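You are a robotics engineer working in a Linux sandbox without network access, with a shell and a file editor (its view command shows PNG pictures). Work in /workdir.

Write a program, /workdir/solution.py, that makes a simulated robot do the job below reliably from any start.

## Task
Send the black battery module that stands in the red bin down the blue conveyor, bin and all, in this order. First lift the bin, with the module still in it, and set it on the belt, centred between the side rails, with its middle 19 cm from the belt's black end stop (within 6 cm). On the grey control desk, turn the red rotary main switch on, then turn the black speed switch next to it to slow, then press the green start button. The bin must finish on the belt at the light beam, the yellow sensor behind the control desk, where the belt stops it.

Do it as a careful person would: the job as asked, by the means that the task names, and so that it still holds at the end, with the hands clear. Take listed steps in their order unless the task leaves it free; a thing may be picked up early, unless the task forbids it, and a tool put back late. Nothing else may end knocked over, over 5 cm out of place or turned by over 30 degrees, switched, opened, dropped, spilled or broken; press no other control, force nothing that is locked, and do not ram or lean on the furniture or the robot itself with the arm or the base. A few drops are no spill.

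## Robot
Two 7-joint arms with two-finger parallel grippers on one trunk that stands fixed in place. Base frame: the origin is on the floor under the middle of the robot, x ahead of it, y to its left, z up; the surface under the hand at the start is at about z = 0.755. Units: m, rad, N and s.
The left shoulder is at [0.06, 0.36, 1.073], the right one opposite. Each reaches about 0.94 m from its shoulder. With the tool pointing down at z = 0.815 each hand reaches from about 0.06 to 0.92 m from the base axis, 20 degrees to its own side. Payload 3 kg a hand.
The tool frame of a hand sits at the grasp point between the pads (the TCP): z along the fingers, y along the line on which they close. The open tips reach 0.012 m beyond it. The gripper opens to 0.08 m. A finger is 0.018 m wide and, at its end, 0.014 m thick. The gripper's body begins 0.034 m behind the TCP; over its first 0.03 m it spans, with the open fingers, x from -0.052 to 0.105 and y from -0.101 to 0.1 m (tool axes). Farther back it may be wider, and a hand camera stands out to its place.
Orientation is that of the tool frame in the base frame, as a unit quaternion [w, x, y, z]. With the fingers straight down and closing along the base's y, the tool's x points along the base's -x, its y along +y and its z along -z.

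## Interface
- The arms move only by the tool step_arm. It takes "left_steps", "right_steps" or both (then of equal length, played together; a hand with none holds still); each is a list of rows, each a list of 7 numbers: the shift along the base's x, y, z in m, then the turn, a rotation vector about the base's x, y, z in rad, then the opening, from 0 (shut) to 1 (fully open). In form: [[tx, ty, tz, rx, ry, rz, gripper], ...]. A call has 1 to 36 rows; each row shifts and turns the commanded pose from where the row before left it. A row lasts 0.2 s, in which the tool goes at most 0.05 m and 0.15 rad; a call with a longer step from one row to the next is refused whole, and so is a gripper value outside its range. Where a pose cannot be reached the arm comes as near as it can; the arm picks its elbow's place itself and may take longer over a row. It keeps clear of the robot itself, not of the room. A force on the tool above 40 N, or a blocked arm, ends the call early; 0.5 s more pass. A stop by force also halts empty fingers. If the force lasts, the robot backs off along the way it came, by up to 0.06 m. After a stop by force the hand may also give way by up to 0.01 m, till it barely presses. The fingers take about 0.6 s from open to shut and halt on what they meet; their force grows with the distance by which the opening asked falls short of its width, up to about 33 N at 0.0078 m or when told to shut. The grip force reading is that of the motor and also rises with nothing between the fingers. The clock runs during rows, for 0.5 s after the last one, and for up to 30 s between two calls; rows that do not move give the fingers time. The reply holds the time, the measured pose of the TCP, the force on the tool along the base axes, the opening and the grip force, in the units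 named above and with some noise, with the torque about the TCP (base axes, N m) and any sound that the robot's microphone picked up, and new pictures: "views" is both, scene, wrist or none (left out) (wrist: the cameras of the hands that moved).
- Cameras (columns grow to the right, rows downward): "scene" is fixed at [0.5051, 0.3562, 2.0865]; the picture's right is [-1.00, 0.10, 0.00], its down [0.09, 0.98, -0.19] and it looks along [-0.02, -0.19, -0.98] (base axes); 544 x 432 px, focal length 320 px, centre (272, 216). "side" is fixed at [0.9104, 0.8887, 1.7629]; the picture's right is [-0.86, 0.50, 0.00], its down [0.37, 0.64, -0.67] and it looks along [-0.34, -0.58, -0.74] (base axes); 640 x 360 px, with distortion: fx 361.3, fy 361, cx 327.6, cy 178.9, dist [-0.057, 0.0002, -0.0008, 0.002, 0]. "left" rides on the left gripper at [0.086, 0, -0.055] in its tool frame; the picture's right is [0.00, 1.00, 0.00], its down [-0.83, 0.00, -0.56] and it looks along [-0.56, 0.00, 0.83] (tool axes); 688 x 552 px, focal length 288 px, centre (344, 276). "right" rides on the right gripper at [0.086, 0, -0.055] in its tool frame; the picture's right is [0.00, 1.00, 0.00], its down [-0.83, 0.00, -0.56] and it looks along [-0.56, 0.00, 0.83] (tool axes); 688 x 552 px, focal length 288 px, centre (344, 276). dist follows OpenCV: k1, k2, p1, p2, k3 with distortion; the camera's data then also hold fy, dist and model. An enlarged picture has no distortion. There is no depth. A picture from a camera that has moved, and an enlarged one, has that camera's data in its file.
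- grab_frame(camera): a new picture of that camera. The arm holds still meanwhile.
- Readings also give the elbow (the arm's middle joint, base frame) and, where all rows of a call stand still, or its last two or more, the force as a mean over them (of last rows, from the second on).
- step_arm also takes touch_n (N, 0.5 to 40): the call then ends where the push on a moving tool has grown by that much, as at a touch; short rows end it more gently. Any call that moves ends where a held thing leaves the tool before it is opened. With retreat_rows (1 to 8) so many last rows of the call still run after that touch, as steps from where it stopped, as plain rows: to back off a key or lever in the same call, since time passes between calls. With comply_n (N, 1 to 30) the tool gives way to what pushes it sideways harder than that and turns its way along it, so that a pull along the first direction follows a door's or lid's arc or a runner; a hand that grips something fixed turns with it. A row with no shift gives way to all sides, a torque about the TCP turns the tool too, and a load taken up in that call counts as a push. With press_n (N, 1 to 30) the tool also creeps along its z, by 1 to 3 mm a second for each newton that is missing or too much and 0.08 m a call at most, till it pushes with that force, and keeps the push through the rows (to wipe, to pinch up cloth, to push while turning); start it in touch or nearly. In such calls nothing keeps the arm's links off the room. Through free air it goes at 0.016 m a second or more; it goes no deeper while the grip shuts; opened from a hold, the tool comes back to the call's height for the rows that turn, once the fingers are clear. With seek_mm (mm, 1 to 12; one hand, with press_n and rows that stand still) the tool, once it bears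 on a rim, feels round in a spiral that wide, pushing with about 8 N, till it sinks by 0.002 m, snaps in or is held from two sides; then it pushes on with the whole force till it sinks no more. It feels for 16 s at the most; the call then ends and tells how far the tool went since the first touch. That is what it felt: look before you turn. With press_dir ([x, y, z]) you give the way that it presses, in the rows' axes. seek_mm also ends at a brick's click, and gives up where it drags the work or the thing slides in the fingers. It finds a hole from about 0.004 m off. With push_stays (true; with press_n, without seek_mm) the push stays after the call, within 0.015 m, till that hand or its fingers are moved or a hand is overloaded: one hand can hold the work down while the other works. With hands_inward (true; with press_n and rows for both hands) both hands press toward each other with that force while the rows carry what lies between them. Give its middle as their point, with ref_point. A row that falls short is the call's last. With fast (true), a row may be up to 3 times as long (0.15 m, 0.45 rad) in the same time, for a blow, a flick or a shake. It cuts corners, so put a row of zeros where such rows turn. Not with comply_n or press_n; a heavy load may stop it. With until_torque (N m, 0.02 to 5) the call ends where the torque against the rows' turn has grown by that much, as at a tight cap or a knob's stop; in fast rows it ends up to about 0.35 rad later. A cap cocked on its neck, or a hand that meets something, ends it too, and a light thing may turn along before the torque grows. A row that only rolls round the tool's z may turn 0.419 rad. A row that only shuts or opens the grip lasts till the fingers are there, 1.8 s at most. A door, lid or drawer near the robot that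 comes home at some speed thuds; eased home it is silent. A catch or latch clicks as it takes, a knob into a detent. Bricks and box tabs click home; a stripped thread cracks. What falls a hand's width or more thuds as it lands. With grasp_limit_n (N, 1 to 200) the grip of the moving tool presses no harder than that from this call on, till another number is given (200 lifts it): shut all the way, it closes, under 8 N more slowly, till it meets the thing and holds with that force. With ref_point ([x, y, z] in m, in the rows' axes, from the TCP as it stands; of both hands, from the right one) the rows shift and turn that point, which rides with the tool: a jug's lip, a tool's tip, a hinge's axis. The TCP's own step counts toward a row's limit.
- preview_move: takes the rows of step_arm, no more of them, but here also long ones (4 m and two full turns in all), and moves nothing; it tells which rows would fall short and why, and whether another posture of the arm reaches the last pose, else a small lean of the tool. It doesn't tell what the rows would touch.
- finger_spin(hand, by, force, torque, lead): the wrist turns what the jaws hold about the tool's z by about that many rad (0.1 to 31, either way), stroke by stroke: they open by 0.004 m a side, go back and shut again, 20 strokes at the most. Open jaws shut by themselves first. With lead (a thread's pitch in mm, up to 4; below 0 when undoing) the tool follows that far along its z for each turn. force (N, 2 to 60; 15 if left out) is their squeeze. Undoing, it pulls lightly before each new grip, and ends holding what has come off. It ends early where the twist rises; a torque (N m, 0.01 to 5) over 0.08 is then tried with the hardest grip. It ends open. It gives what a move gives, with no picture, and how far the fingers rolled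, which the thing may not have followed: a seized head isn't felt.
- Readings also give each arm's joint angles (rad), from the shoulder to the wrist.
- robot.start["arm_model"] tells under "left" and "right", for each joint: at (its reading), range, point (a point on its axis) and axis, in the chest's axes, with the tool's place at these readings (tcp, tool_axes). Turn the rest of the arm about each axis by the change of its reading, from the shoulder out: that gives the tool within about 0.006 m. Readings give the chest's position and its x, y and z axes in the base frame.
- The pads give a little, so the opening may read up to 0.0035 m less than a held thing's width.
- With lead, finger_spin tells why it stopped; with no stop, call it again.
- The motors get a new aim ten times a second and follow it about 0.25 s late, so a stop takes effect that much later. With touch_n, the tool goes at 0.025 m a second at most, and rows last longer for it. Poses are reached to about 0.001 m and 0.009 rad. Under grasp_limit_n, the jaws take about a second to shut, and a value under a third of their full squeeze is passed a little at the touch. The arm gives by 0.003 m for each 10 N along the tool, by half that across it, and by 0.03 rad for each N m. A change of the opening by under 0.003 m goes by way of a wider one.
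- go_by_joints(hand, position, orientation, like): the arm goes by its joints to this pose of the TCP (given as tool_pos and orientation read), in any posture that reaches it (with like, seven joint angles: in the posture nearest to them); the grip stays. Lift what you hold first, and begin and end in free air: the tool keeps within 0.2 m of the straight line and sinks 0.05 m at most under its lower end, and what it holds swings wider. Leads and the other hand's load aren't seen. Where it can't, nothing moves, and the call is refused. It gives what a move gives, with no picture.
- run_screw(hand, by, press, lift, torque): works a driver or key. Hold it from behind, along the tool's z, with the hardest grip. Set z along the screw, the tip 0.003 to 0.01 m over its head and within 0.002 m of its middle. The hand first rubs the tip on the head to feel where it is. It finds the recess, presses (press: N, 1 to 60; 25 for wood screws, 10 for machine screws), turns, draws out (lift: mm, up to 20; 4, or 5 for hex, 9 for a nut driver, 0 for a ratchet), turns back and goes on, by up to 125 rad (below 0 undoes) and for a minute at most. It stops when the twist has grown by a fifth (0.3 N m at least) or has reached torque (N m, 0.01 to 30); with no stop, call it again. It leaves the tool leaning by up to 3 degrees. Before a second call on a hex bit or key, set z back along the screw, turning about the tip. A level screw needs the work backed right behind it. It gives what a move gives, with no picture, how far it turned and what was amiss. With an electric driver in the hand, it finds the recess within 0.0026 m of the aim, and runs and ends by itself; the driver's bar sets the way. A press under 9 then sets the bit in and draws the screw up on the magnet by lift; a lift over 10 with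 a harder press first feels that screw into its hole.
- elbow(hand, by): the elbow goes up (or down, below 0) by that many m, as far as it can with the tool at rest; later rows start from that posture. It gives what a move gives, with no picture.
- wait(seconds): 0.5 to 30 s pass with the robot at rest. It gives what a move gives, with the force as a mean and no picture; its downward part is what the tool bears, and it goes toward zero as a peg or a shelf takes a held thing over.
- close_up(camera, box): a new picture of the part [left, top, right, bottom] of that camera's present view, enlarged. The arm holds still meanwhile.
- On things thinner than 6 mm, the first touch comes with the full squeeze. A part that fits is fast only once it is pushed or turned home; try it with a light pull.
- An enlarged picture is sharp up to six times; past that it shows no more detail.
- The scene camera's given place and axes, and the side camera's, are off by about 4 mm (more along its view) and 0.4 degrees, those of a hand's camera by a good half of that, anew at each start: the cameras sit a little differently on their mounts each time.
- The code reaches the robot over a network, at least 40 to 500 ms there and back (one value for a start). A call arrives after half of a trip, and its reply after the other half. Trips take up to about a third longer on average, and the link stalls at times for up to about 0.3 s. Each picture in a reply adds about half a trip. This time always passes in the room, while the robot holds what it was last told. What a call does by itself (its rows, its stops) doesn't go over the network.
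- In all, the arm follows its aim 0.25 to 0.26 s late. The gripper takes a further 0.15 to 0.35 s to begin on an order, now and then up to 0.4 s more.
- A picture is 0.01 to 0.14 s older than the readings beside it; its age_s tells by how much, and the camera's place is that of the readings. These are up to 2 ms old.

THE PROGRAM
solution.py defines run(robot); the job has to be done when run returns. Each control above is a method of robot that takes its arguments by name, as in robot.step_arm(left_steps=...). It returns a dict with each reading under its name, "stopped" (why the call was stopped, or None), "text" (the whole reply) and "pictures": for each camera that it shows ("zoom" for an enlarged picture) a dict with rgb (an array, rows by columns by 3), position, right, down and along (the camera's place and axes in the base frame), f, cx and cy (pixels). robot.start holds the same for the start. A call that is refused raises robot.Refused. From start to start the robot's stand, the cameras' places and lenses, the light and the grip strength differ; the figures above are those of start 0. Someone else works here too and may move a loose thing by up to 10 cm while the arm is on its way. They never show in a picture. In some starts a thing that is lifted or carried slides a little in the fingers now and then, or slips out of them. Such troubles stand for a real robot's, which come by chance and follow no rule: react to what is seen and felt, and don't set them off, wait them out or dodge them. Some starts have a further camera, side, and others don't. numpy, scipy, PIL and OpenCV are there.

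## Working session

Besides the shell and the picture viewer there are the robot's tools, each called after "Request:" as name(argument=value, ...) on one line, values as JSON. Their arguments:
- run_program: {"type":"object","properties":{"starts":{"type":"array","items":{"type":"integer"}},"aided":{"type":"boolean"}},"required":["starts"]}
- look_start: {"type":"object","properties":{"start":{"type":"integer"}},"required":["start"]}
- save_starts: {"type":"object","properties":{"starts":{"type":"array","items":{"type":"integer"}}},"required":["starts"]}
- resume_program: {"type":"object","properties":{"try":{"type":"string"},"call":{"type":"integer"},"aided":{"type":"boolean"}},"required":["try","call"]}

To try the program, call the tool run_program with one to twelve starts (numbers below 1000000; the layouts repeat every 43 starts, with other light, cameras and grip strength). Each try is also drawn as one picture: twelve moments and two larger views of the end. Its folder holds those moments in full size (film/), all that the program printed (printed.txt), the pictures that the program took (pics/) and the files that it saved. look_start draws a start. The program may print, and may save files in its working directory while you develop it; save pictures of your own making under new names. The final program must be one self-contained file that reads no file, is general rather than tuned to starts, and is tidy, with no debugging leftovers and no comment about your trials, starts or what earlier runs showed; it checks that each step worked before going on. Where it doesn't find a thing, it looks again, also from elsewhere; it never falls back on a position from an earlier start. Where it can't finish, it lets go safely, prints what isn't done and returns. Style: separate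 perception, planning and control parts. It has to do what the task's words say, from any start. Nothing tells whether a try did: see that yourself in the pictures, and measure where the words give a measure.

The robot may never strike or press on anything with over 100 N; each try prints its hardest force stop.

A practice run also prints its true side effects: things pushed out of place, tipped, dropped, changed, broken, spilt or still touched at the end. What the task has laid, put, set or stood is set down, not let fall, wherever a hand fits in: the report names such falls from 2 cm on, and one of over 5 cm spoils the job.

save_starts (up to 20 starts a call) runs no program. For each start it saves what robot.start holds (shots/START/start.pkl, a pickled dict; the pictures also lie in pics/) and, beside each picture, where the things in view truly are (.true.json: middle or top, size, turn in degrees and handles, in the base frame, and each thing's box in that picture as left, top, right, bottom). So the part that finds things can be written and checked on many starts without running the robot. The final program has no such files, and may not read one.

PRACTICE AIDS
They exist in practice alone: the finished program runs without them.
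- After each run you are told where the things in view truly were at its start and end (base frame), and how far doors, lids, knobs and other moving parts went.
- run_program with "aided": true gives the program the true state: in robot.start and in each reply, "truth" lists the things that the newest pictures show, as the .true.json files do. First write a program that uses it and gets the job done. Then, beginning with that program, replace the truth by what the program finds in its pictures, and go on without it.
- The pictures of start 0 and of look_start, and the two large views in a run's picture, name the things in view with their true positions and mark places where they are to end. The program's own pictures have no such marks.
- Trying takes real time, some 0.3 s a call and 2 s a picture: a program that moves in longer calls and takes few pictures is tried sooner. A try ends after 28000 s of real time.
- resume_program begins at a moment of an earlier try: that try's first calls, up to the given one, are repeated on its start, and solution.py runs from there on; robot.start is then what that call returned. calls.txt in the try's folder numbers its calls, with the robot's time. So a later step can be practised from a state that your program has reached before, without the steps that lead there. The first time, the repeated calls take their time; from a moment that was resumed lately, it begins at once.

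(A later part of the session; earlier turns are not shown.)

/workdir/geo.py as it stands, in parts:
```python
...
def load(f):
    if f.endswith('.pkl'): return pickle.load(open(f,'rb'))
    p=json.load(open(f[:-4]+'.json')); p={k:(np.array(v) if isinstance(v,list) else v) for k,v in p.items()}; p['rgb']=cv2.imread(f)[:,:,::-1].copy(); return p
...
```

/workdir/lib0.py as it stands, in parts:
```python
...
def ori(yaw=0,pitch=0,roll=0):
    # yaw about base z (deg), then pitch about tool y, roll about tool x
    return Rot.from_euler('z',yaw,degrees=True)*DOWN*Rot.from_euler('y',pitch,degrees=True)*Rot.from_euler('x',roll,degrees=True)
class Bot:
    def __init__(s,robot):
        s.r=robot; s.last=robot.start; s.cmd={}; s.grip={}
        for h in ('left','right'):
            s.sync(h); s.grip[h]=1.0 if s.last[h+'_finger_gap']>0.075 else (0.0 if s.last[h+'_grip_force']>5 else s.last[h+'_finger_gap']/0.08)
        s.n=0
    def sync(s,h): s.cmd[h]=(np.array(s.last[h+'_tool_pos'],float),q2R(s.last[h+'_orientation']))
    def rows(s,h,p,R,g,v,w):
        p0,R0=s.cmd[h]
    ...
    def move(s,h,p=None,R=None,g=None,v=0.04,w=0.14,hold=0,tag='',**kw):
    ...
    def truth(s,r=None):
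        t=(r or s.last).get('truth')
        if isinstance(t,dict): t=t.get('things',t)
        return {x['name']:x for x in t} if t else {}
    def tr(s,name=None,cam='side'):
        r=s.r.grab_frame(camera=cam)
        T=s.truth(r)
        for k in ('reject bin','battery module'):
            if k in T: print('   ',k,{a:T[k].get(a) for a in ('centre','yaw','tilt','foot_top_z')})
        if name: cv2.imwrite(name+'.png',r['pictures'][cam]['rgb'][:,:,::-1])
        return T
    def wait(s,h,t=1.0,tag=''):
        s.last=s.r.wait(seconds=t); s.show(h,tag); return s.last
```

```bash
cd /workdir; cat > pl.py <<'E'
import sys,re
for l in open(sys.argv[1]):
    l=l.rstrip()
    if 'battery module' in l: continue
    l=re.sub(r"erot \[[^\]]*\] ","",l); l=l.replace("stop None []","").replace("'","").replace("reject bin {centre:","BIN").replace("foot_top_z","z").replace(" left t","")
    print(l[:130])
E
for s in 5 3 2; do echo == $s; python3 pl.py runs/010_start$s/printed.txt | sed -n '1,30p' | grep -v '^ *$' | awk 'NR==1||NR>8'; done
```

```text
== 5
    BIN [0.58, 0.65, 0.831], yaw: 0.0, tilt: 0, z: [0.771, 0.891]}
    BIN [0.58, 0.65, 0.831], yaw: 0.0, tilt: 0, z: [0.771, 0.891]}
 15.2 p [0.4961, 0.6482, 0.8541] F [-0.5, -0.4, -0.3] M [-0.03, -0.03, 0.04] gap 0.0438 0.1 stop stopped in row 13 (left hand): th
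 17.3 p [0.4962, 0.6483, 0.8543] F [2.2, 0.9, 0.1] M [0.06, 0.12, -0.07] gap 0.0102 20.9 
 18.8 p [0.496, 0.6482, 0.8618] F [0.3, -0.8, -8.4] M [-0.26, 0.56, -0.02] gap 0.0105 21.2 
 21.1 p [0.4952, 0.6481, 0.8895] F [-0.7, 0.7, -10.5] M [-0.39, 0.79, 0.01] gap 0.0116 20.8 
 23.0 p [0.4952, 0.6481, 0.8895] F [-0.8, -0.6, -9.2] M [-0.38, 0.76, 0.03] gap 0.0115 20.6 
    BIN [0.578, 0.643, 0.858], yaw: -1.0, tilt: 11, z: [0.77, 0.946]}
 26.3 p [0.5809, 0.6489, 0.8892] F [-0.4, 0.1, -9.8] M [-0.38, 0.75, -0.03] gap 0.0114 20.9 
    BIN [0.664, 0.644, 0.858], yaw: -1.0, tilt: 11, z: [0.77, 0.946]}
 28.9 p [0.6655, 0.6468, 0.8892] F [-0.8, -0.3, -9.5] M [-0.33, 0.79, 0.0] gap 0.0114 20.6 
    BIN [0.749, 0.643, 0.858], yaw: -1.0, tilt: 11, z: [0.77, 0.945]}
 32.2 p [0.7509, 0.6487, 0.8903] F [1.1, -0.8, -10.0] M [-0.37, 0.88, 0.03] gap 0.0117 20.9 
    BIN [0.834, 0.642, 0.858], yaw: -1.0, tilt: 11, z: [0.769, 0.947]}
 35.3 p [0.75, 0.508, 0.8906] F [-0.7, -1.2, -9.7] M [-0.3, 0.78, 0.04] gap 0.0118 20.7 
    BIN [0.833, 0.502, 0.858], yaw: -1.0, tilt: 12, z: [0.767, 0.949]}
 38.2 p [0.75, 0.3712, 0.8941] F [0.3, 1.8, -0.3] M [0.25, 0.43, 0.08] gap 0.0108 20.6 
    BIN [0.834, 0.366, 0.864], yaw: -1.0, tilt: 10, z: [0.781, 0.948]}
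 41.4 p [0.7511, 0.2314, 0.8913] F [-0.6, -0.1, -8.9] M [-0.36, 0.75, 0.07] gap 0.0124 20.5 
    BIN [0.833, 0.226, 0.853], yaw: -1.0, tilt: 13, z: [0.758, 0.947]}
 43.5 p [0.7518, 0.2307, 0.8891] F [0.4, 0.9, -9.0] M [-0.29, 0.6, 0.04] gap 0.0122 21.7 stop stopped in row 3 (left hand): the fo
    BIN [0.834, 0.226, 0.852], yaw: 0.0, tilt: 13, z: [0.759, 0.946]}
 47.1 p [0.7524, 0.2303, 0.8885] F [0.1, 0.1, 0.5] M [0.01, 0.02, -0.02] gap 0.0442 0.1 
== 3
    BIN [0.58, 0.6, 0.831], yaw: 0.0, tilt: 0, z: [0.771, 0.891]}
    BIN [0.58, 0.6, 0.831], yaw: 0.0, tilt: 0, z: [0.771, 0.891]}
 11.5 p [0.4959, 0.5979, 0.8543] F [-0.6, -0.1, -0.2] M [0.01, 0.02, 0.01] gap 0.0443 0.0 stop stopped in row 13 (left hand): the 
 14.1 p [0.4962, 0.5978, 0.8544] F [0.3, 0.3, 0.2] M [-0.04, 0.02, -0.13] gap 0.0098 26.7 
 15.4 p [0.4952, 0.5979, 0.8622] F [0.2, 0.2, -9.0] M [-0.33, 0.72, 0.03] gap 0.0101 26.8 
 18.0 p [0.4958, 0.5971, 0.8908] F [-0.9, -0.8, -10.1] M [-0.47, 0.77, 0.01] gap 0.0105 27.3 
 19.7 p [0.4959, 0.597, 0.8907] F [0.6, -0.8, -10.1] M [-0.5, 0.79, 0.06] gap 0.0105 26.7 
    BIN [0.58, 0.6, 0.868], yaw: 0.0, tilt: 2, z: [0.802, 0.934]}
 22.4 p [0.5811, 0.5966, 0.8896] F [0.3, -0.7, -10.2] M [-0.45, 0.78, 0.01] gap 0.0105 26.9 
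    BIN [0.665, 0.599, 0.866], yaw: 0.0, tilt: 2, z: [0.801, 0.932]}
 24.3 p [0.6679, 0.5975, 0.8903] F [-1.1, -0.2, -9.3] M [-0.44, 0.8, 0.0] gap 0.0106 26.7 
    BIN [0.752, 0.6, 0.867], yaw: 0.0, tilt: 2, z: [0.802, 0.933]}
 26.2 p [0.751, 0.5974, 0.8911] F [1.0, 1.0, -9.3] M [-0.52, 0.83, 0.01] gap 0.0106 27.2 
    BIN [0.835, 0.6, 0.868], yaw: 0.0, tilt: 2, z: [0.803, 0.933]}
 29.5 p [0.7508, 0.4568, 0.8901] F [0.1, 0.3, -10.1] M [-0.47, 0.82, -0.02] gap 0.0106 27.4 
    BIN [0.835, 0.456, 0.864], yaw: 0.0, tilt: 6, z: [0.79, 0.938]}
 31.8 p [0.7483, 0.3201, 0.8906] F [-2.7, 0.9, -6.5] M [-0.08, 0.57, 0.08] gap 0.0106 27.3 
    BIN [0.833, 0.316, 0.864], yaw: 0.0, tilt: 9, z: [0.782, 0.945]}
 35.0 p [0.7505, 0.1788, 0.8907] F [-2.5, 0.0, -8.6] M [-0.32, 0.66, -0.01] gap 0.0127 26.8 
    BIN [0.832, 0.173, 0.852], yaw: 0.0, tilt: 12, z: [0.758, 0.945]}
 36.2 p [0.7507, 0.1797, 0.8904] F [0.2, 0.5, -8.5] M [-0.35, 0.68, 0.1] gap 0.0121 27.3 stop stopped in row 2 (left hand): the fo
    BIN [0.833, 0.173, 0.853], yaw: 0.0, tilt: 13, z: [0.759, 0.947]}
 39.1 p [0.7511, 0.179, 0.8906] F [-0.7, -0.2, 0.9] M [0.01, 0.01, -0.01] gap 0.0442 0.0 
== 2
    BIN [0.58, 0.65, 0.831], yaw: 0.0, tilt: 0, z: [0.771, 0.891]}
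    BIN [0.58, 0.65, 0.831], yaw: 0.0, tilt: 0, z: [0.771, 0.891]}
 12.6 p [0.4951, 0.648, 0.8539] F [-0.2, 0.1, 0.7] M [0.01, -0.03, -0.02] gap 0.0441 0.0 stop stopped in row 13 (left hand): the f
 14.5 p [0.4956, 0.6491, 0.8556] F [1.3, 2.0, 2.3] M [0.01, 0.58, -0.11] gap 0.0093 32.5 
 15.8 p [0.4958, 0.6486, 0.8612] F [-0.1, 0.2, -9.1] M [-0.36, 0.78, 0.04] gap 0.0094 32.9 
 18.5 p [0.4946, 0.6494, 0.8901] F [0.3, 0.7, -10.7] M [-0.44, 0.86, 0.04] gap 0.0105 33.1 
 20.2 p [0.4948, 0.6491, 0.8908] F [-0.3, -0.4, -9.6] M [-0.39, 0.83, -0.02] gap 0.0105 33.3 
    BIN [0.579, 0.648, 0.865], yaw: 0.0, tilt: 3, z: [0.798, 0.933]}
 22.3 p [0.5816, 0.6478, 0.8893] F [0.1, -0.4, -10.1] M [-0.47, 0.84, 0.02] gap 0.0105 32.9 
    BIN [0.665, 0.646, 0.864], yaw: 0.0, tilt: 3, z: [0.796, 0.932]}
 24.4 p [0.6665, 0.6487, 0.8896] F [-0.1, -0.2, -9.8] M [-0.43, 0.81, 0.04] gap 0.0105 32.8 
    BIN [0.751, 0.647, 0.864], yaw: 0.0, tilt: 3, z: [0.796, 0.933]}
 26.5 p [0.7526, 0.6478, 0.8892] F [0.3, -0.5, -9.0] M [-0.41, 0.81, -0.01] gap 0.0105 32.8 
    BIN [0.836, 0.646, 0.863], yaw: 0.0, tilt: 4, z: [0.794, 0.933]}
 29.0 p [0.7522, 0.5091, 0.8901] F [0.1, 1.7, -9.6] M [-0.47, 0.83, -0.01] gap 0.0105 33.5 
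    BIN [0.836, 0.506, 0.865], yaw: 0.0, tilt: 4, z: [0.795, 0.935]}
 31.7 p [0.7509, 0.3693, 0.8896] F [0.1, 0.0, -9.9] M [-0.44, 0.81, 0.03] gap 0.0105 33.0 
    BIN [0.835, 0.367, 0.864], yaw: -1.0, tilt: 5, z: [0.792, 0.936]}
 34.4 p [0.7511, 0.2304, 0.8901] F [0.4, 0.0, -11.1] M [-0.47, 0.84, 0.01] gap 0.01 33.1 
    BIN [0.835, 0.228, 0.866], yaw: -1.0, tilt: 5, z: [0.793, 0.938]}
 38.3 p [0.7514, 0.2305, 0.8551] F [-1.4, 0.8, -8.8] M [-0.22, 0.88, 0.06] gap 0.01 32.6 stop stopped in row 14 (left hand): the f
    BIN [0.836, 0.229, 0.831], yaw: 0.0, tilt: 4, z: [0.76, 0.902]}
 41.3 p [0.7525, 0.2297, 0.8539] F [0.0, -0.3, -1.1] M [0.0, 0.01, -0.02] gap 0.0442 0.0 
```

```bash
cd /workdir; python3 - <<'E'
s=open('lib0.py').read()
s=s.replace("class Bot:","""_log=open('log.txt','w')
def print(*a): _log.write(' '.join(str(x) for x in a)+'\\n'); _log.flush()
def lean(th,tw=0,yaw=0,side=-90): return Rot.from_euler('z',yaw,degrees=True)*Rot.from_euler('x',tw,degrees=True)*Rot.from_euler('y',-th,degrees=True)*ori(side,0)
class Bot:""")
open('lib0.py','w').write(s)
E
cat > e7.py <<'E'
def run(robot):
    b=Bot(robot); h='left'
    T=b.tr(None,'scene'); c=np.array(T['reject bin']['centre'])
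    g=c+[-0.0835,-0.03,0]
    b.move(h,[g[0],g[1],1.0],lean(0),g=0.4)
    b.move(h,[g[0],g[1],0.878])
    b.move(h,g=0,hold=3,grasp_limit_n=12)
    for k in range(6):
        b.move(h,[g[0],g[1],0.878-0.0025*(k+1)],v=0.001); b.wait(h,1,'push')
    b.move(h,g=0.4,hold=2); b.move(h,[g[0],g[1],0.878]); b.move(h,g=0,hold=3)
    for k in range(5):
        b.move(h,None,lean(0,-2*(k+1)),w=0.01); b.wait(h,1,'twist')
    b.move(h,g=0.55,hold=2)
    R=lean(24); p=np.array([g[0],g[1],0.859])-0.003*R.apply([0,0,1])
    b.move(h,p+[0,0,0.02],R); b.move(h,p,v=0.005); b.move(h,g=0,hold=3)
    for k in range(3):
        b.move(h,p-[0,0,0.0025*(k+1)],v=0.001); b.wait(h,1,'wpush')
    b.move(h,g=0.55,hold=2); b.move(h,p+[0,0,0.1])
    b.tr(None,'left')
E
cat lib0.py e7.py > solution.py
```

```text
(no output)
```

Request:
run_program(starts=[5,0], aided=true)

```text
start 5: the program ran to its end; ended at 81 s after 42 calls; force stops 0; side effects: none; picture: runs/011_start5/film.png
truly, at the start (base frame, m): reject bin middle [0.58, 0.65, 0.831], turned 0.0 degrees; conveyor loading spot top [0.835, 0.23, 0.76], turned -90.0 degrees; bench main switch middle [0.505, -0.49, 0.769], turned to -45.0 degrees (shut -45.0, open 45.0); belt speed switch middle [0.505, -0.42, 0.769], turned to 45.0 degrees (shut -45.0, open 45.0); belt start button middle [0.505, -0.21, 0.765], slid to -0.0 (shut 0.0, open 0.004); conveyor light beam top [0.835, -0.37, 0.76], turned -90.0 degrees; test button middle [0.525, -0.05, 0.75], slid to -0.0 (shut 0.0, open 0.004); bench emergency stop middle [0.6, -0.47, 0.789], slid to 0.0 (shut 0.0, open 0.008); belt direction switch middle [0.505, -0.345, 0.769], turned to 45.0 degrees (shut -45.0, open 45.0); belt stop button middle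 [0.505, -0.27, 0.765], slid to -0.0 (shut 0.0, open 0.004)
truly, at the end (base frame, m): reject bin middle [0.579, 0.649, 0.831], turned 0.0 degrees; conveyor loading spot top [0.835, 0.23, 0.76], turned -90.0 degrees; bench main switch middle [0.505, -0.49, 0.769], turned to -45.0 degrees (shut -45.0, open 45.0); belt speed switch middle [0.505, -0.42, 0.769], turned to 45.0 degrees (shut -45.0, open 45.0); belt start button middle [0.505, -0.21, 0.765], slid to -0.0 (shut 0.0, open 0.004); conveyor light beam top [0.835, -0.37, 0.76], turned -90.0 degrees; battery module middle [0.579, 0.719, 0.855], turned -90.0 degrees; small wooden pallet middle [0.65, 0.7, 0.738], turned -90.0 degrees; bench emergency stop middle [0.6, -0.47, 0.789], slid to 0.0 (shut 0.0, open 0.008); belt direction switch middle [0.505, -0.345, 0.769], turned to 45.0 degrees (shut -45.0, open 45.0); belt stop button middle [0.505, -0.27, 0.765], slid to -0.0 (shut 0.0, open 0.004); rag middle [0.62, 0.31, 0.708], its own corners [[0.557, 0.374, 0.706], [0.556, 0.368, 0.708], [0.56, 0.368, 0.709], [0.563, 0.372, 0.711]], 27% lying open
truly, parts that move: bench main switch turns from -45 (shut) to 45 (open) degrees: -45 at the start, -45 to -45 on the way, -45 at the end; belt speed switch turns from -45 (shut) to 45 (open) degrees: 45 at the start, 45 to 45 on the way, 45 at the end; belt start button slides from 0 (shut) to 4 (open) mm: -0 at the start, -0 to -0 on the way, -0 at the end; test button slides from 0 (shut) to 4 (open) mm: -0 at the start, -0 to -0 on the way, -0 at the end; bench emergency stop slides from 0 (shut) to 8 (open) mm: 0 at the start, 0 to 0 on the way, 0 at the end; belt direction switch turns from -45 (shut) to 45 (open) degrees: 45 at the start, 45 to 45 on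 the way, 45 at the end; belt stop button slides from 0 (shut) to 4 (open) mm: -0 at the start, -0 to -0 on the way, -0 at the end

start 0: the program ran to its end; ended at 66 s after 42 calls; force stops 0; side effects: none; picture: runs/011_start0/film.png
truly, at the start (base frame, m): reject bin middle [0.58, 0.6, 0.831], turned 0.0 degrees; conveyor loading spot top [0.835, 0.18, 0.76], turned -90.0 degrees; bench main switch middle [0.505, -0.54, 0.769], turned to -45.0 degrees (shut -45.0, open 45.0); belt speed switch middle [0.505, -0.47, 0.769], turned to 45.0 degrees (shut -45.0, open 45.0); belt start button middle [0.505, -0.26, 0.765], slid to -0.0 (shut 0.0, open 0.004); conveyor light beam top [0.835, -0.42, 0.76], turned -90.0 degrees; battery module middle [0.58, 0.67, 0.855], turned -90.0 degrees; bench emergency stop middle [0.6, -0.52, 0.789], slid to 0.0 (shut 0.0, open 0.008); belt direction switch middle [0.505, -0.395, 0.769], turned to 45.0 degrees (shut -45.0, open 45.0); belt stop button middle [0.505, -0.32, 0.765], slid to -0.0 (shut 0.0, open 0.004); small wooden pallet middle [0.65, 0.65, 0.738], turned -90.0 degrees; rag middle [0.62, 0.26, 0.708], its own corners [[0.557, 0.324, 0.706], [0.556, 0.318, 0.708], [0.56, 0.318, 0.709], [0.563, 0.322, 0.711]], 27% lying open
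truly, at the end (base frame, m): reject bin middle [0.579, 0.599, 0.831], turned 0.0 degrees; conveyor loading spot top [0.835, 0.18, 0.76], turned -90.0 degrees; bench main switch middle [0.505, -0.54, 0.769], turned to -45.0 degrees (shut -45.0, open 45.0); belt speed switch middle [0.505, -0.47, 0.769], turned to 45.0 degrees (shut -45.0, open 45.0); belt start button middle [0.505, -0.26, 0.765], slid to -0.0 (shut 0.0, open 0.004); conveyor light beam top [0.835, -0.42, 0.76], turned -90.0 degrees; battery module middle [0.578, 0.669, 0.855], turned -91.0 degrees; small wooden pallet middle [0.65, 0.65, 0.738], turned -90.0 degrees; bench emergency stop middle [0.6, -0.52, 0.789], slid to 0.0 (shut 0.0, open 0.008); belt direction switch middle [0.505, -0.395, 0.769], turned to 45.0 degrees (shut -45.0, open 45.0); belt stop button middle [0.505, -0.32, 0.765], slid to -0.0 (shut 0.0, open 0.004); rag middle [0.62, 0.26, 0.708], its own corners [[0.557, 0.324, 0.706], [0.556, 0.318, 0.708], [0.56, 0.318, 0.709], [0.563, 0.322, 0.711]], 27% lying open
truly, parts that move: bench main switch turns from -45 (shut) to 45 (open) degrees: -45 at the start, -45 to -45 on the way, -45 at the end; belt speed switch turns from -45 (shut) to 45 (open) degrees: 45 at the start, 45 to 45 on the way, 45 at the end; belt start button slides from 0 (shut) to 4 (open) mm: -0 at the start, -0 to -0 on the way, -0 at the end; bench emergency stop slides from 0 (shut) to 8 (open) mm: 0 at the start, 0 to 0 on the way, 0 at the end; belt direction switch turns from -45 (shut) to 45 (open) degrees: 45 at the start, 45 to 45 on the way, 45 at the end; belt stop button slides from 0 (shut) to 4 (open) mm: -0 at the start, -0 to -0 on the way, -0 at the end
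```

```bash
cd /workdir; for s in 5 0; do python3 pl.py runs/011_start$s/log.txt | grep -E 'push|twist|BIN'; done
```

```text
    BIN [0.58, 0.65, 0.831], yaw: 0.0, tilt: 0, z: [0.771, 0.891]}
push 12.8 p [0.4965, 0.6192, 0.8772] F [-0.1, -0.3, 3.5] M [-0.18, -0.22, -0.1] gap 0.0032 12.9 
push 16.2 p [0.4965, 0.6192, 0.8772] F [-3.0, -1.3, 7.4] M [-0.11, -0.17, -0.1] gap 0.0032 12.3 
push 19.6 p [0.4966, 0.6193, 0.8769] F [-3.0, -4.4, 13.9] M [-0.01, -0.23, -0.06] gap 0.0032 13.2 
push 23.0 p [0.497, 0.6197, 0.8745] F [-2.7, -1.8, 12.7] M [-0.1, -0.18, -0.07] gap 0.0032 12.8 
push 26.5 p [0.4969, 0.6198, 0.872] F [-1.5, -0.5, 12.2] M [-0.02, -0.24, -0.08] gap 0.0032 12.8 
push 29.9 p [0.4971, 0.6195, 0.8698] F [-1.4, -1.1, 12.9] M [-0.07, -0.24, -0.06] gap 0.0032 13.5 
twist 41.1 p [0.4967, 0.6196, 0.8798] F [1.9, 1.2, 0.2] M [0.11, -0.2, 0.01] gap 0.0035 12.7 
twist 44.7 p [0.4964, 0.6192, 0.8796] F [-1.3, 1.8, 3.3] M [0.21, -0.24, 0.01] gap 0.0035 12.5 
twist 48.5 p [0.4968, 0.6187, 0.8796] F [-1.3, -0.8, -0.3] M [0.11, -0.26, 0.02] gap 0.0035 12.9 
twist 52.0 p [0.496, 0.6195, 0.8796] F [1.3, 2.0, 0.5] M [0.07, -0.22, -0.04] gap 0.0035 12.5 
twist 55.6 p [0.4965, 0.6192, 0.8795] F [-0.8, -0.8, 0.4] M [0.14, -0.23, -0.06] gap 0.0035 12.7 
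wpush 68.5 p [0.4952, 0.6195, 0.8636] F [1.2, -0.6, 6.6] M [-0.06, 0.21, -0.05] gap 0.0103 10.5 
wpush 71.8 p [0.4952, 0.6195, 0.8634] F [0.3, -1.1, 13.2] M [-0.02, 0.24, 0.01] gap 0.0104 11.0 
wpush 75.2 p [0.4952, 0.6192, 0.861] F [0.6, -0.5, 13.0] M [0.02, 0.23, -0.07] gap 0.0106 11.5 
    BIN [0.579, 0.649, 0.831], yaw: 0.0, tilt: 0, z: [0.771, 0.891]}
    BIN [0.58, 0.6, 0.831], yaw: 0.0, tilt: 0, z: [0.771, 0.891]}
push 11.1 p [0.4962, 0.5712, 0.8772] F [-2.9, -1.0, 4.1] M [0.15, -0.2, 0.0] gap 0.003 13.6 
push 13.8 p [0.4962, 0.5711, 0.8771] F [-2.6, 1.4, 8.5] M [0.13, -0.25, -0.08] gap 0.003 13.5 
push 16.5 p [0.4963, 0.571, 0.8771] F [-3.6, 0.9, 12.8] M [0.07, -0.21, -0.06] gap 0.003 13.7 
push 19.2 p [0.4966, 0.5712, 0.8752] F [-3.6, -1.4, 15.4] M [0.0, -0.22, 0.0] gap 0.003 13.8 
push 21.9 p [0.4969, 0.5712, 0.8732] F [-4.9, 0.4, 15.7] M [-0.01, -0.16, -0.06] gap 0.003 13.5 
push 24.6 p [0.4973, 0.5712, 0.8707] F [-3.3, -0.1, 16.0] M [-0.02, -0.2, -0.03] gap 0.003 13.4 
twist 34.0 p [0.4961, 0.5703, 0.879] F [-0.7, -0.5, 2.0] M [0.17, -0.21, 0.0] gap 0.0032 13.4 
twist 36.9 p [0.4962, 0.5703, 0.8789] F [-1.4, -1.4, 2.8] M [0.17, -0.22, -0.06] gap 0.0036 13.4 
twist 39.8 p [0.4963, 0.5704, 0.8788] F [-1.2, -0.1, -0.1] M [0.19, -0.25, -0.07] gap 0.0036 14.0 
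twist 42.7 p [0.4963, 0.5706, 0.8788] F [-0.8, -0.7, 0.6] M [0.14, -0.22, -0.04] gap 0.0036 13.7 
twist 45.6 p [0.4965, 0.5701, 0.8787] F [-0.6, 0.1, 1.0] M [0.14, -0.25, 0.02] gap 0.0036 13.2 
wpush 57.1 p [0.4955, 0.5701, 0.863] F [1.3, 0.2, 10.6] M [-0.07, 0.28, 0.03] gap 0.0103 15.4 
wpush 59.8 p [0.4955, 0.5701, 0.8629] F [0.5, -2.2, 18.5] M [-0.08, 0.3, -0.05] gap 0.0103 15.2 
wpush 62.5 p [0.4954, 0.5701, 0.8615] F [0.1, -1.2, 20.9] M [-0.02, 0.29, -0.02] gap 0.0103 15.1 
    BIN [0.579, 0.599, 0.831], yaw: 0.0, tilt: 0, z: [0.771, 0.891]}
```

```bash
cd /workdir; ls; cat lib0.py; echo ------; cat e5.py; echo ------; cat e6.py; echo -----; cat geo.py
```

```text
e1.py
e2.py
e3.py
e4.py
e5.py
e6.py
e7.py
geo.py
grid.py
lib0.py
mont.py
pics
pl.py
runs
shots
solution.py
start0
tab.py
import numpy as np, cv2, pickle, json
from scipy.spatial.transform import Rotation as Rot, Slerp
def q2R(q): return Rot.from_quat([q[1],q[2],q[3],q[0]])
DOWN=Rot.from_matrix(np.diag([-1.,1,-1]))
def ori(yaw=0,pitch=0,roll=0):
    # yaw about base z (deg), then pitch about tool y, roll about tool x
    return Rot.from_euler('z',yaw,degrees=True)*DOWN*Rot.from_euler('y',pitch,degrees=True)*Rot.from_euler('x',roll,degrees=True)
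_log=open('log.txt','w')
def print(*a): _log.write(' '.join(str(x) for x in a)+'\n'); _log.flush()
def lean(th,tw=0,yaw=0,side=-90): return Rot.from_euler('z',yaw,degrees=True)*Rot.from_euler('x',tw,degrees=True)*Rot.from_euler('y',-th,degrees=True)*ori(side,0)
class Bot:
    def __init__(s,robot):
        s.r=robot; s.last=robot.start; s.cmd={}; s.grip={}
        for h in ('left','right'):
            s.sync(h); s.grip[h]=1.0 if s.last[h+'_finger_gap']>0.075 else (0.0 if s.last[h+'_grip_force']>5 else s.last[h+'_finger_gap']/0.08)
        s.n=0
    def sync(s,h): s.cmd[h]=(np.array(s.last[h+'_tool_pos'],float),q2R(s.last[h+'_orientation']))
    def rows(s,h,p,R,g,v,w):
        p0,R0=s.cmd[h]
        p=p0 if p is None else np.array(p,float); R=R0 if R is None else R
        dv=(R*R0.inv()).as_rotvec(); dp=p-p0
        n=max(1,int(np.ceil(max(np.linalg.norm(dp)/v,np.linalg.norm(dv)/w))))
        return [list(dp/n)+list(dv/n)+[g]]*n,p,R
    def move(s,h,p=None,R=None,g=None,v=0.04,w=0.14,hold=0,tag='',**kw):
        g=s.grip[h] if g is None else g
        rows,p,R=s.rows(h,p,R,g,v,w); rows=rows+[[0]*6+[g]]*hold
        s.grip[h]=g
        for i in range(0,len(rows),36):
            s.last=s.r.step_arm(**{h+'_steps':[[float(x) for x in r] for r in rows[i:i+36]]},**kw)
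            if s.last['stopped']: break
        s.cmd[h]=(p,R)
        s.show(h,tag)
        if s.last['stopped']: s.sync(h)
        return s.last
    def show(s,h,tag=''):
        L=s.last
        extra=[l for l in L['text'].split('\n') if not l.startswith(('left_','right_','chest','clock','left joints allow','right joints allow'))]
        e=(q2R(L[h+'_orientation'])*s.cmd[h][1].inv()).as_rotvec()
        print(tag,h,'t',L['clock'],'p',L[h+'_tool_pos'],'erot',np.round(e,3),'F',L[h+'_ft_force'],'M',L[h+'_moment'],'gap',L[h+'_finger_gap'],L[h+'_grip_force'],'stop',L['stopped'] and L['stopped'][:110],[e for e in extra if not e.startswith('stopped')])
    def pic(s,cam,name,box=None):
        r=s.r.grab_frame(camera=cam) if box is None else s.r.close_up(camera=cam,box=[float(b) for b in box])
        p=r['pictures'][cam if box is None else 'zoom']
        pickle.dump(p,open(name+'.pkl','wb')); cv2.imwrite(name+'.png',p['rgb'][:,:,::-1])
        if 'truth' in r: json.dump(r['truth'],open(name+'.truth.json','w'))
        return p
    def truth(s,r=None):
        t=(r or s.last).get('truth')
        if isinstance(t,dict): t=t.get('things',t)
        return {x['name']:x for x in t} if t else {}
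    def tr(s,name=None,cam='side'):
        r=s.r.grab_frame(camera=cam)
        T=s.truth(r)
        for k in ('reject bin','battery module'):
            if k in T: print('   ',k,{a:T[k].get(a) for a in ('centre','yaw','tilt','foot_top_z')})
        if name: cv2.imwrite(name+'.png',r['pictures'][cam]['rgb'][:,:,::-1])
        return T
    def wait(s,h,t=1.0,tag=''):
        s.last=s.r.wait(seconds=t); s.show(h,tag); return s.last
------
def lean(th,tw=0): return Rot.from_euler('x',tw,degrees=True)*Rot.from_euler('y',-th,degrees=True)*ori(-90,0)
def knob(b,c,a0,a1,name):
    h='right'
    b.move(h,[c[0],c[1],0.85],ori(a0),g=0.35)
    b.move(h,[c[0],c[1],0.80],v=0.02)
    b.move(h,[c[0],c[1],0.779],v=0.004,touch_n=4,tag='down')
    b.pic(h,name+'0')
    b.move(h,g=0,hold=1,grasp_limit_n=15,tag='grip')
    for a in np.linspace(a0,a1,7)[1:]:
        b.move(h,None,ori(a),w=0.1,tag='turn %d'%a)
    b.move(h,g=0.35,hold=2)
    b.move(h,[c[0],c[1],0.85],v=0.02)
    b.pic(h,name+'1')
def run(robot):
    b=Bot(robot)
    R=lean(23); z=R.apply([0,0,1])
    off=-0.003*z
    yg=0.598
    b.move('left',np.array([0.497,yg,1.0])+off,R,g=0.55,hold=2)
    b.move('left',np.array([0.497,yg,0.875])+off,v=0.03)
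    b.move('left',np.array([0.497,yg,0.84])+off,v=0.002,touch_n=4)
    p=np.array(b.last['left_tool_pos'])+[0,0,0.0005]
    b.move('left',p,g=0,hold=3)
    b.move('left',p+[0,0,0.01],v=0.004)
    b.move('left',p+[0,0,0.035],lean(24.5,3),v=0.005)
    b.wait('left',1); b.tr('l0','left')
    b.move('left',p+[0.255,0,0.035],v=0.015); b.tr('l1','left')
    b.move('left',p+[0.255,-0.42,0.035],v=0.015); b.tr('l2','left')
    b.move('left',p+[0.255,-0.42,-0.03],v=0.002,touch_n=5); b.tr('l3','left')
    b.move('left',None,lean(23),tag='unt')
    b.wait('left',1)
    b.move('left',g=0.55,hold=3)
    b.move('left',np.array(b.last['left_tool_pos'])+[0,0,0.15]); b.tr('l4','left')
    b.move('left',[0.55,0.35,1.1],ori(0))
    knob(b,[0.505,-0.54],45,-45,'m')
    knob(b,[0.505,-0.47],-45,45,'s')
    h='right'
    b.move(h,[0.505,-0.26,0.85],ori(0),g=0)
    b.move(h,[0.505,-0.26,0.795],v=0.02)
    b.move(h,[0.505,-0.26,0.772],v=0.002,touch_n=8,tag='press')
    b.move(h,[0.505,-0.26,0.90],v=0.03)
    b.pic(h,'p0')
    for i in range(8):
        b.wait(h,2); b.tr(None,'scene')
    b.pic(h,'p1')
------
def lean(th,tw=0,yaw=0): return Rot.from_euler('z',yaw,degrees=True)*Rot.from_euler('x',tw,degrees=True)*Rot.from_euler('y',-th,degrees=True)*ori(-90,0)
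def run(robot):
    b=Bot(robot)
    T=b.tr(None,'scene'); c=np.array(T['reject bin']['centre']); goal=np.array(T['conveyor loading spot']['top'])
    b.move('left',[c[0]-0.08,c[1],1.08],lean(23),g=0.55)
    for k in range(3):
        T=b.tr('pre%d'%k,'left'); c=np.array(T['reject bin']['centre']); yaw=T['reject bin']['yaw']
        Z=Rot.from_euler('z',yaw,degrees=True)
        R=lean(23,0,yaw); g=c+Z.apply([-0.083,-0.002,0])-0.003*R.apply([0,0,1])
        b.move('left',[g[0],g[1],[1.0,0.93,0.875][k]],R,v=0.03)
    b.tr('pre3','left')
    b.move('left',[g[0],g[1],0.84],v=0.002,touch_n=4)
    p=np.array(b.last['left_tool_pos'])+[0,0,0.0005]
    b.move('left',p,g=0,hold=3)
    b.move('left',p+[0,0,0.01],v=0.004)
    b.move('left',p+[0,0,0.035],lean(24.5,3,yaw),v=0.005)
    b.wait('left',1); b.tr('l0','left')
    z=p[2]+0.035
    pts=[np.array([p[0],p[1],z]),np.array([goal[0]-0.084,p[1],z]),np.array([goal[0]-0.084,goal[1],z])]
    k=0
    for A,B in zip(pts,pts[1:]):
        for t in np.linspace(0,1,4)[1:]:
            k+=1
            b.move('left',A+(B-A)*t,lean(24.5,3),v=0.02); b.tr('l%d'%k,'left')
    b.move('left',pts[-1]-[0,0,0.065],v=0.003,touch_n=5); b.tr('down','left')
    b.move('left',g=0.55,hold=3)
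    b.move('left',np.array(b.last['left_tool_pos'])+[0,0,0.15]); b.tr('up','left')
-----
import numpy as np,pickle,cv2,json
def load(f):
    if f.endswith('.pkl'): return pickle.load(open(f,'rb'))
    p=json.load(open(f[:-4]+'.json')); p={k:(np.array(v) if isinstance(v,list) else v) for k,v in p.items()}; p['rgb']=cv2.imread(f)[:,:,::-1].copy(); return p
def ray(p,u,v): 
    d=np.array(p['along'])+np.array(p['right'])*(u-p['cx'])/p['f']+np.array(p['down'])*(v-p['cy'])/p['f']; return d/np.linalg.norm(d)
def proj(p,X):
    d=np.array(X,float)-p['position']; z=d@p['along']
    return np.stack([p['cx']+p['f']*(d@p['right'])/z,p['cy']+p['f']*(d@p['down'])/z],-1)
def tri(*obs):
    A=np.zeros((3,3));b=np.zeros(3)
    for p,u,v in obs:
        d=ray(p,u,v);M=np.eye(3)-np.outer(d,d);A+=M;b+=M@p['position']
    X=np.linalg.solve(A,b)
    return X.round(4),[np.round(proj(p,X)-[u,v],1).tolist() for p,u,v in obs]
def onz(p,u,v,z):
    d=ray(p,u,v); return (p['position']+d*(z-p['position'][2])/d[2]).round(4)
def crop(p,box,k=4):
    x0,y0,x1,y1=box
    im=cv2.resize(p['rgb'][y0:y1,x0:x1,::-1],None,fx=k,fy=k,interpolation=cv2.INTER_CUBIC)
    im=(255*(im/255.)**0.7).astype(np.uint8)
    for x in range((x0+19)//20*20,x1,20):
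        cv2.line(im,((x-x0)*k,0),((x-x0)*k,8),(0,255,255),1); cv2.putText(im,str(x),((x-x0)*k-10,20),0,0.4,(0,255,255),1)
        for y in range((y0+19)//20*20,y1,20): cv2.circle(im,((x-x0)*k,(y-y0)*k),1,(0,255,255),-1)
    for y in range((y0+19)//20*20,y1,20):
        cv2.putText(im,str(y),(0,(y-y0)*k+4),0,0.4,(0,255,255),1)
    return im
```

View /workdir/start0/pics/000_scene.png

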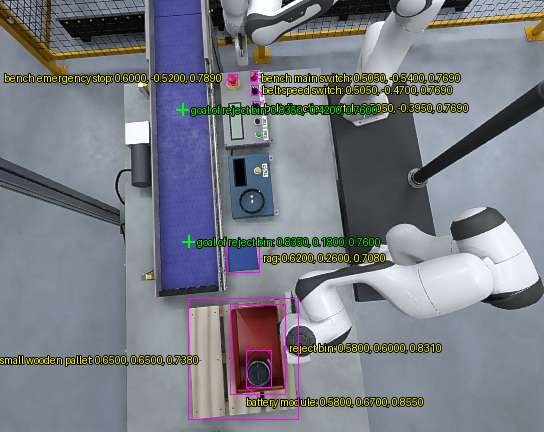

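View /workdir/start0/pics/000_side.png

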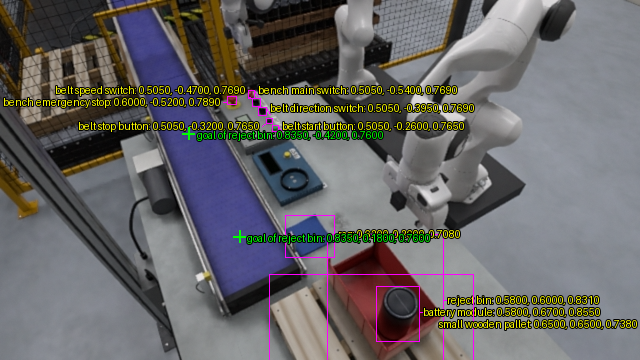

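View /workdir/start0/pics/000_left.png

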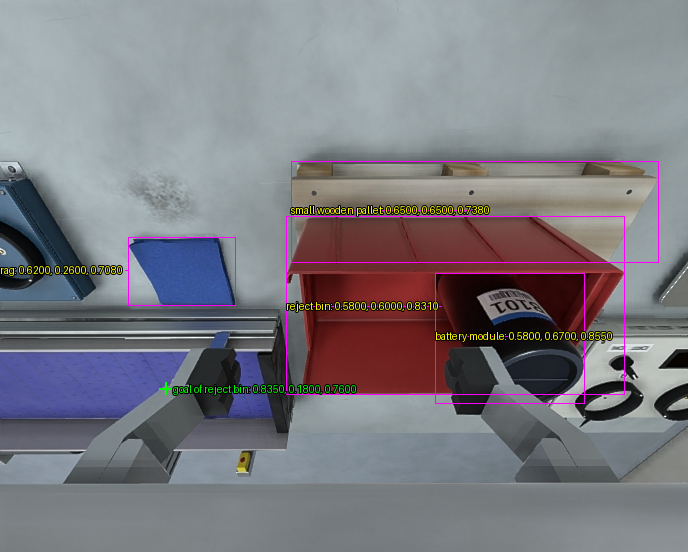

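```bash
cd /workdir; cat > e8.py <<'EOF'
def pose(b):
    T=b.truth(b.r.grab_frame(camera='left'))
    B=T['reject bin']; M=T.get('battery module')
    return B,M
def trial(b,dy,th,tw,side=-90,lift=0.035,comp=(1.5,3)):
    B,M=pose(b); c=np.array(B['centre']); yaw=B['yaw']
    Z=Rot.from_euler('z',yaw,degrees=True)
    m=Z.inv().apply(np.array(M['centre'])-c)
    R=lean(th,tw,yaw,side); g=c+Z.apply([-0.083,dy+m[1]-0.07,0])-0.003*R.apply([0,0,1])
    b.move('left',[g[0],g[1],0.96],R,g=0.55,v=0.03)
    b.move('left',[g[0],g[1],0.885],v=0.02)
    b.move('left',[g[0],g[1],0.84],v=0.003,touch_n=4)
    p=np.array(b.last['left_tool_pos'])+[0,0,0.0003]
    b.move('left',p,g=0,hold=3)
    g0=b.last['left_finger_gap']
    b.move('left',p+[0,0,0.01],v=0.004)
    b.move('left',p+[0,0,lift],Z*Rot.from_euler('x',comp[1],degrees=True)*Rot.from_euler('y',-comp[0],degrees=True)*Z.inv()*R,v=0.005)
    out=[]
    for k in range(2):
        L=b.wait('left',1.5); B,M=pose(b)
        out.append((B['tilt'] if 'tilt' in B else 0,B['foot_top_z'][0],L['left_ft_force'][2],L['left_moment'][:2],L['left_finger_gap']))
    print('RES',dy,th,tw,side,'m',m.round(3)[:2],'z',p[2].round(4),'gap0',g0,L['left_grip_force'],out)
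    b.move('left',p+[0,0,0.002],R,v=0.005)
    b.move('left',g=0.55,hold=3)
    b.move('left',p+[0,0,0.13],v=0.03)
def run(robot):
    b=Bot(robot)
    T=b.tr(None,'scene'); c=np.array(T['reject bin']['centre'])
    b.move('left',[c[0]-0.08,c[1],1.05],lean(23),g=0.55)
    for a in [(0.004,23,0),(0.012,23,10),(0.02,23,20),(0.03,23,30),(0.004,19,0),(0.02,19,20),(0.024,28,20),(0.004,28,0)]:
        trial(b,*a)
EOF
cat lib0.py e8.py > solution.py; python -c "
import json;t=json.load(open('shots/5/pics/000_scene.true.json'));t=t.get('things',t) if isinstance(t,dict) else t
for x in t:
    if x['name'] in('reject bin','battery module'): print(x)"
```

```text
{'name': 'reject bin', 'centre': [0.58, 0.65, 0.831], 'size': [0.17, 0.28, 0.12], 'yaw': 0.0, 'tilt': 0, 'foot_top_z': [0.771, 0.891], 'handles': [[0.58, 0.513, 0.833]], 'box': [342, 302, 453, 403]}
```

Request:
run_program(starts=[5], aided=true)

```text
start 5: the program ran to its end; ended at 220 s after 114 calls; force stops 0; side effects: none; picture: runs/012_start5/film.png
truly, at the start (base frame, m): reject bin middle [0.58, 0.65, 0.831], turned 0.0 degrees; conveyor loading spot top [0.835, 0.23, 0.76], turned -90.0 degrees; bench main switch middle [0.505, -0.49, 0.769], turned to -45.0 degrees (shut -45.0, open 45.0); belt speed switch middle [0.505, -0.42, 0.769], turned to 45.0 degrees (shut -45.0, open 45.0); belt start button middle [0.505, -0.21, 0.765], slid to -0.0 (shut 0.0, open 0.004); conveyor light beam top [0.835, -0.37, 0.76], turned -90.0 degrees; test button middle [0.525, -0.05, 0.75], slid to -0.0 (shut 0.0, open 0.004); bench emergency stop middle [0.6, -0.47, 0.789], slid to 0.0 (shut 0.0, open 0.008); belt direction switch middle [0.505, -0.345, 0.769], turned to 45.0 degrees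 (shut -45.0, open 45.0); belt stop button middle [0.505, -0.27, 0.765], slid to -0.0 (shut 0.0, open 0.004)
truly, at the end (base frame, m): reject bin middle [0.577, 0.642, 0.831], turned -5.0 degrees; conveyor loading spot top [0.835, 0.23, 0.76], turned -90.0 degrees; bench main switch middle [0.505, -0.49, 0.769], turned to -45.0 degrees (shut -45.0, open 45.0); belt speed switch middle [0.505, -0.42, 0.769], turned to 45.0 degrees (shut -45.0, open 45.0); belt start button middle [0.505, -0.21, 0.765], slid to -0.0 (shut 0.0, open 0.004); conveyor light beam top [0.835, -0.37, 0.76], turned -90.0 degrees; battery module middle [0.589, 0.712, 0.855], turned -94.0 degrees; small wooden pallet middle [0.65, 0.7, 0.738], turned -90.0 degrees; bench emergency stop middle [0.6, -0.47, 0.789], slid to 0.0 (shut 0.0, open 0.008); belt direction switch middle [0.505, -0.345, 0.769], turned to 45.0 degrees (shut -45.0, open 45.0); belt stop button middle [0.505, -0.27, 0.765], slid to -0.0 (shut 0.0, open 0.004)
truly, parts that move: bench main switch turns from -45 (shut) to 45 (open) degrees: -45 at the start, -45 to -45 on the way, -45 at the end; belt speed switch turns from -45 (shut) to 45 (open) degrees: 45 at the start, 45 to 45 on the way, 45 at the end; belt start button slides from 0 (shut) to 4 (open) mm: -0 at the start, -0 to -0 on the way, -0 at the end; test button slides from 0 (shut) to 4 (open) mm: -0 at the start, -0 to -0 on the way, -0 at the end; bench emergency stop slides from 0 (shut) to 8 (open) mm: 0 at the start, 0 to 0 on the way, 0 at the end; belt direction switch turns from -45 (shut) to 45 (open) degrees: 45 at the start, 45 to 45 on the way, 45 at the end; belt stop button slides from 0 (shut) to 4 (open) mm: -0 at the start, -0 to -0 on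 the way, -0 at the end
```

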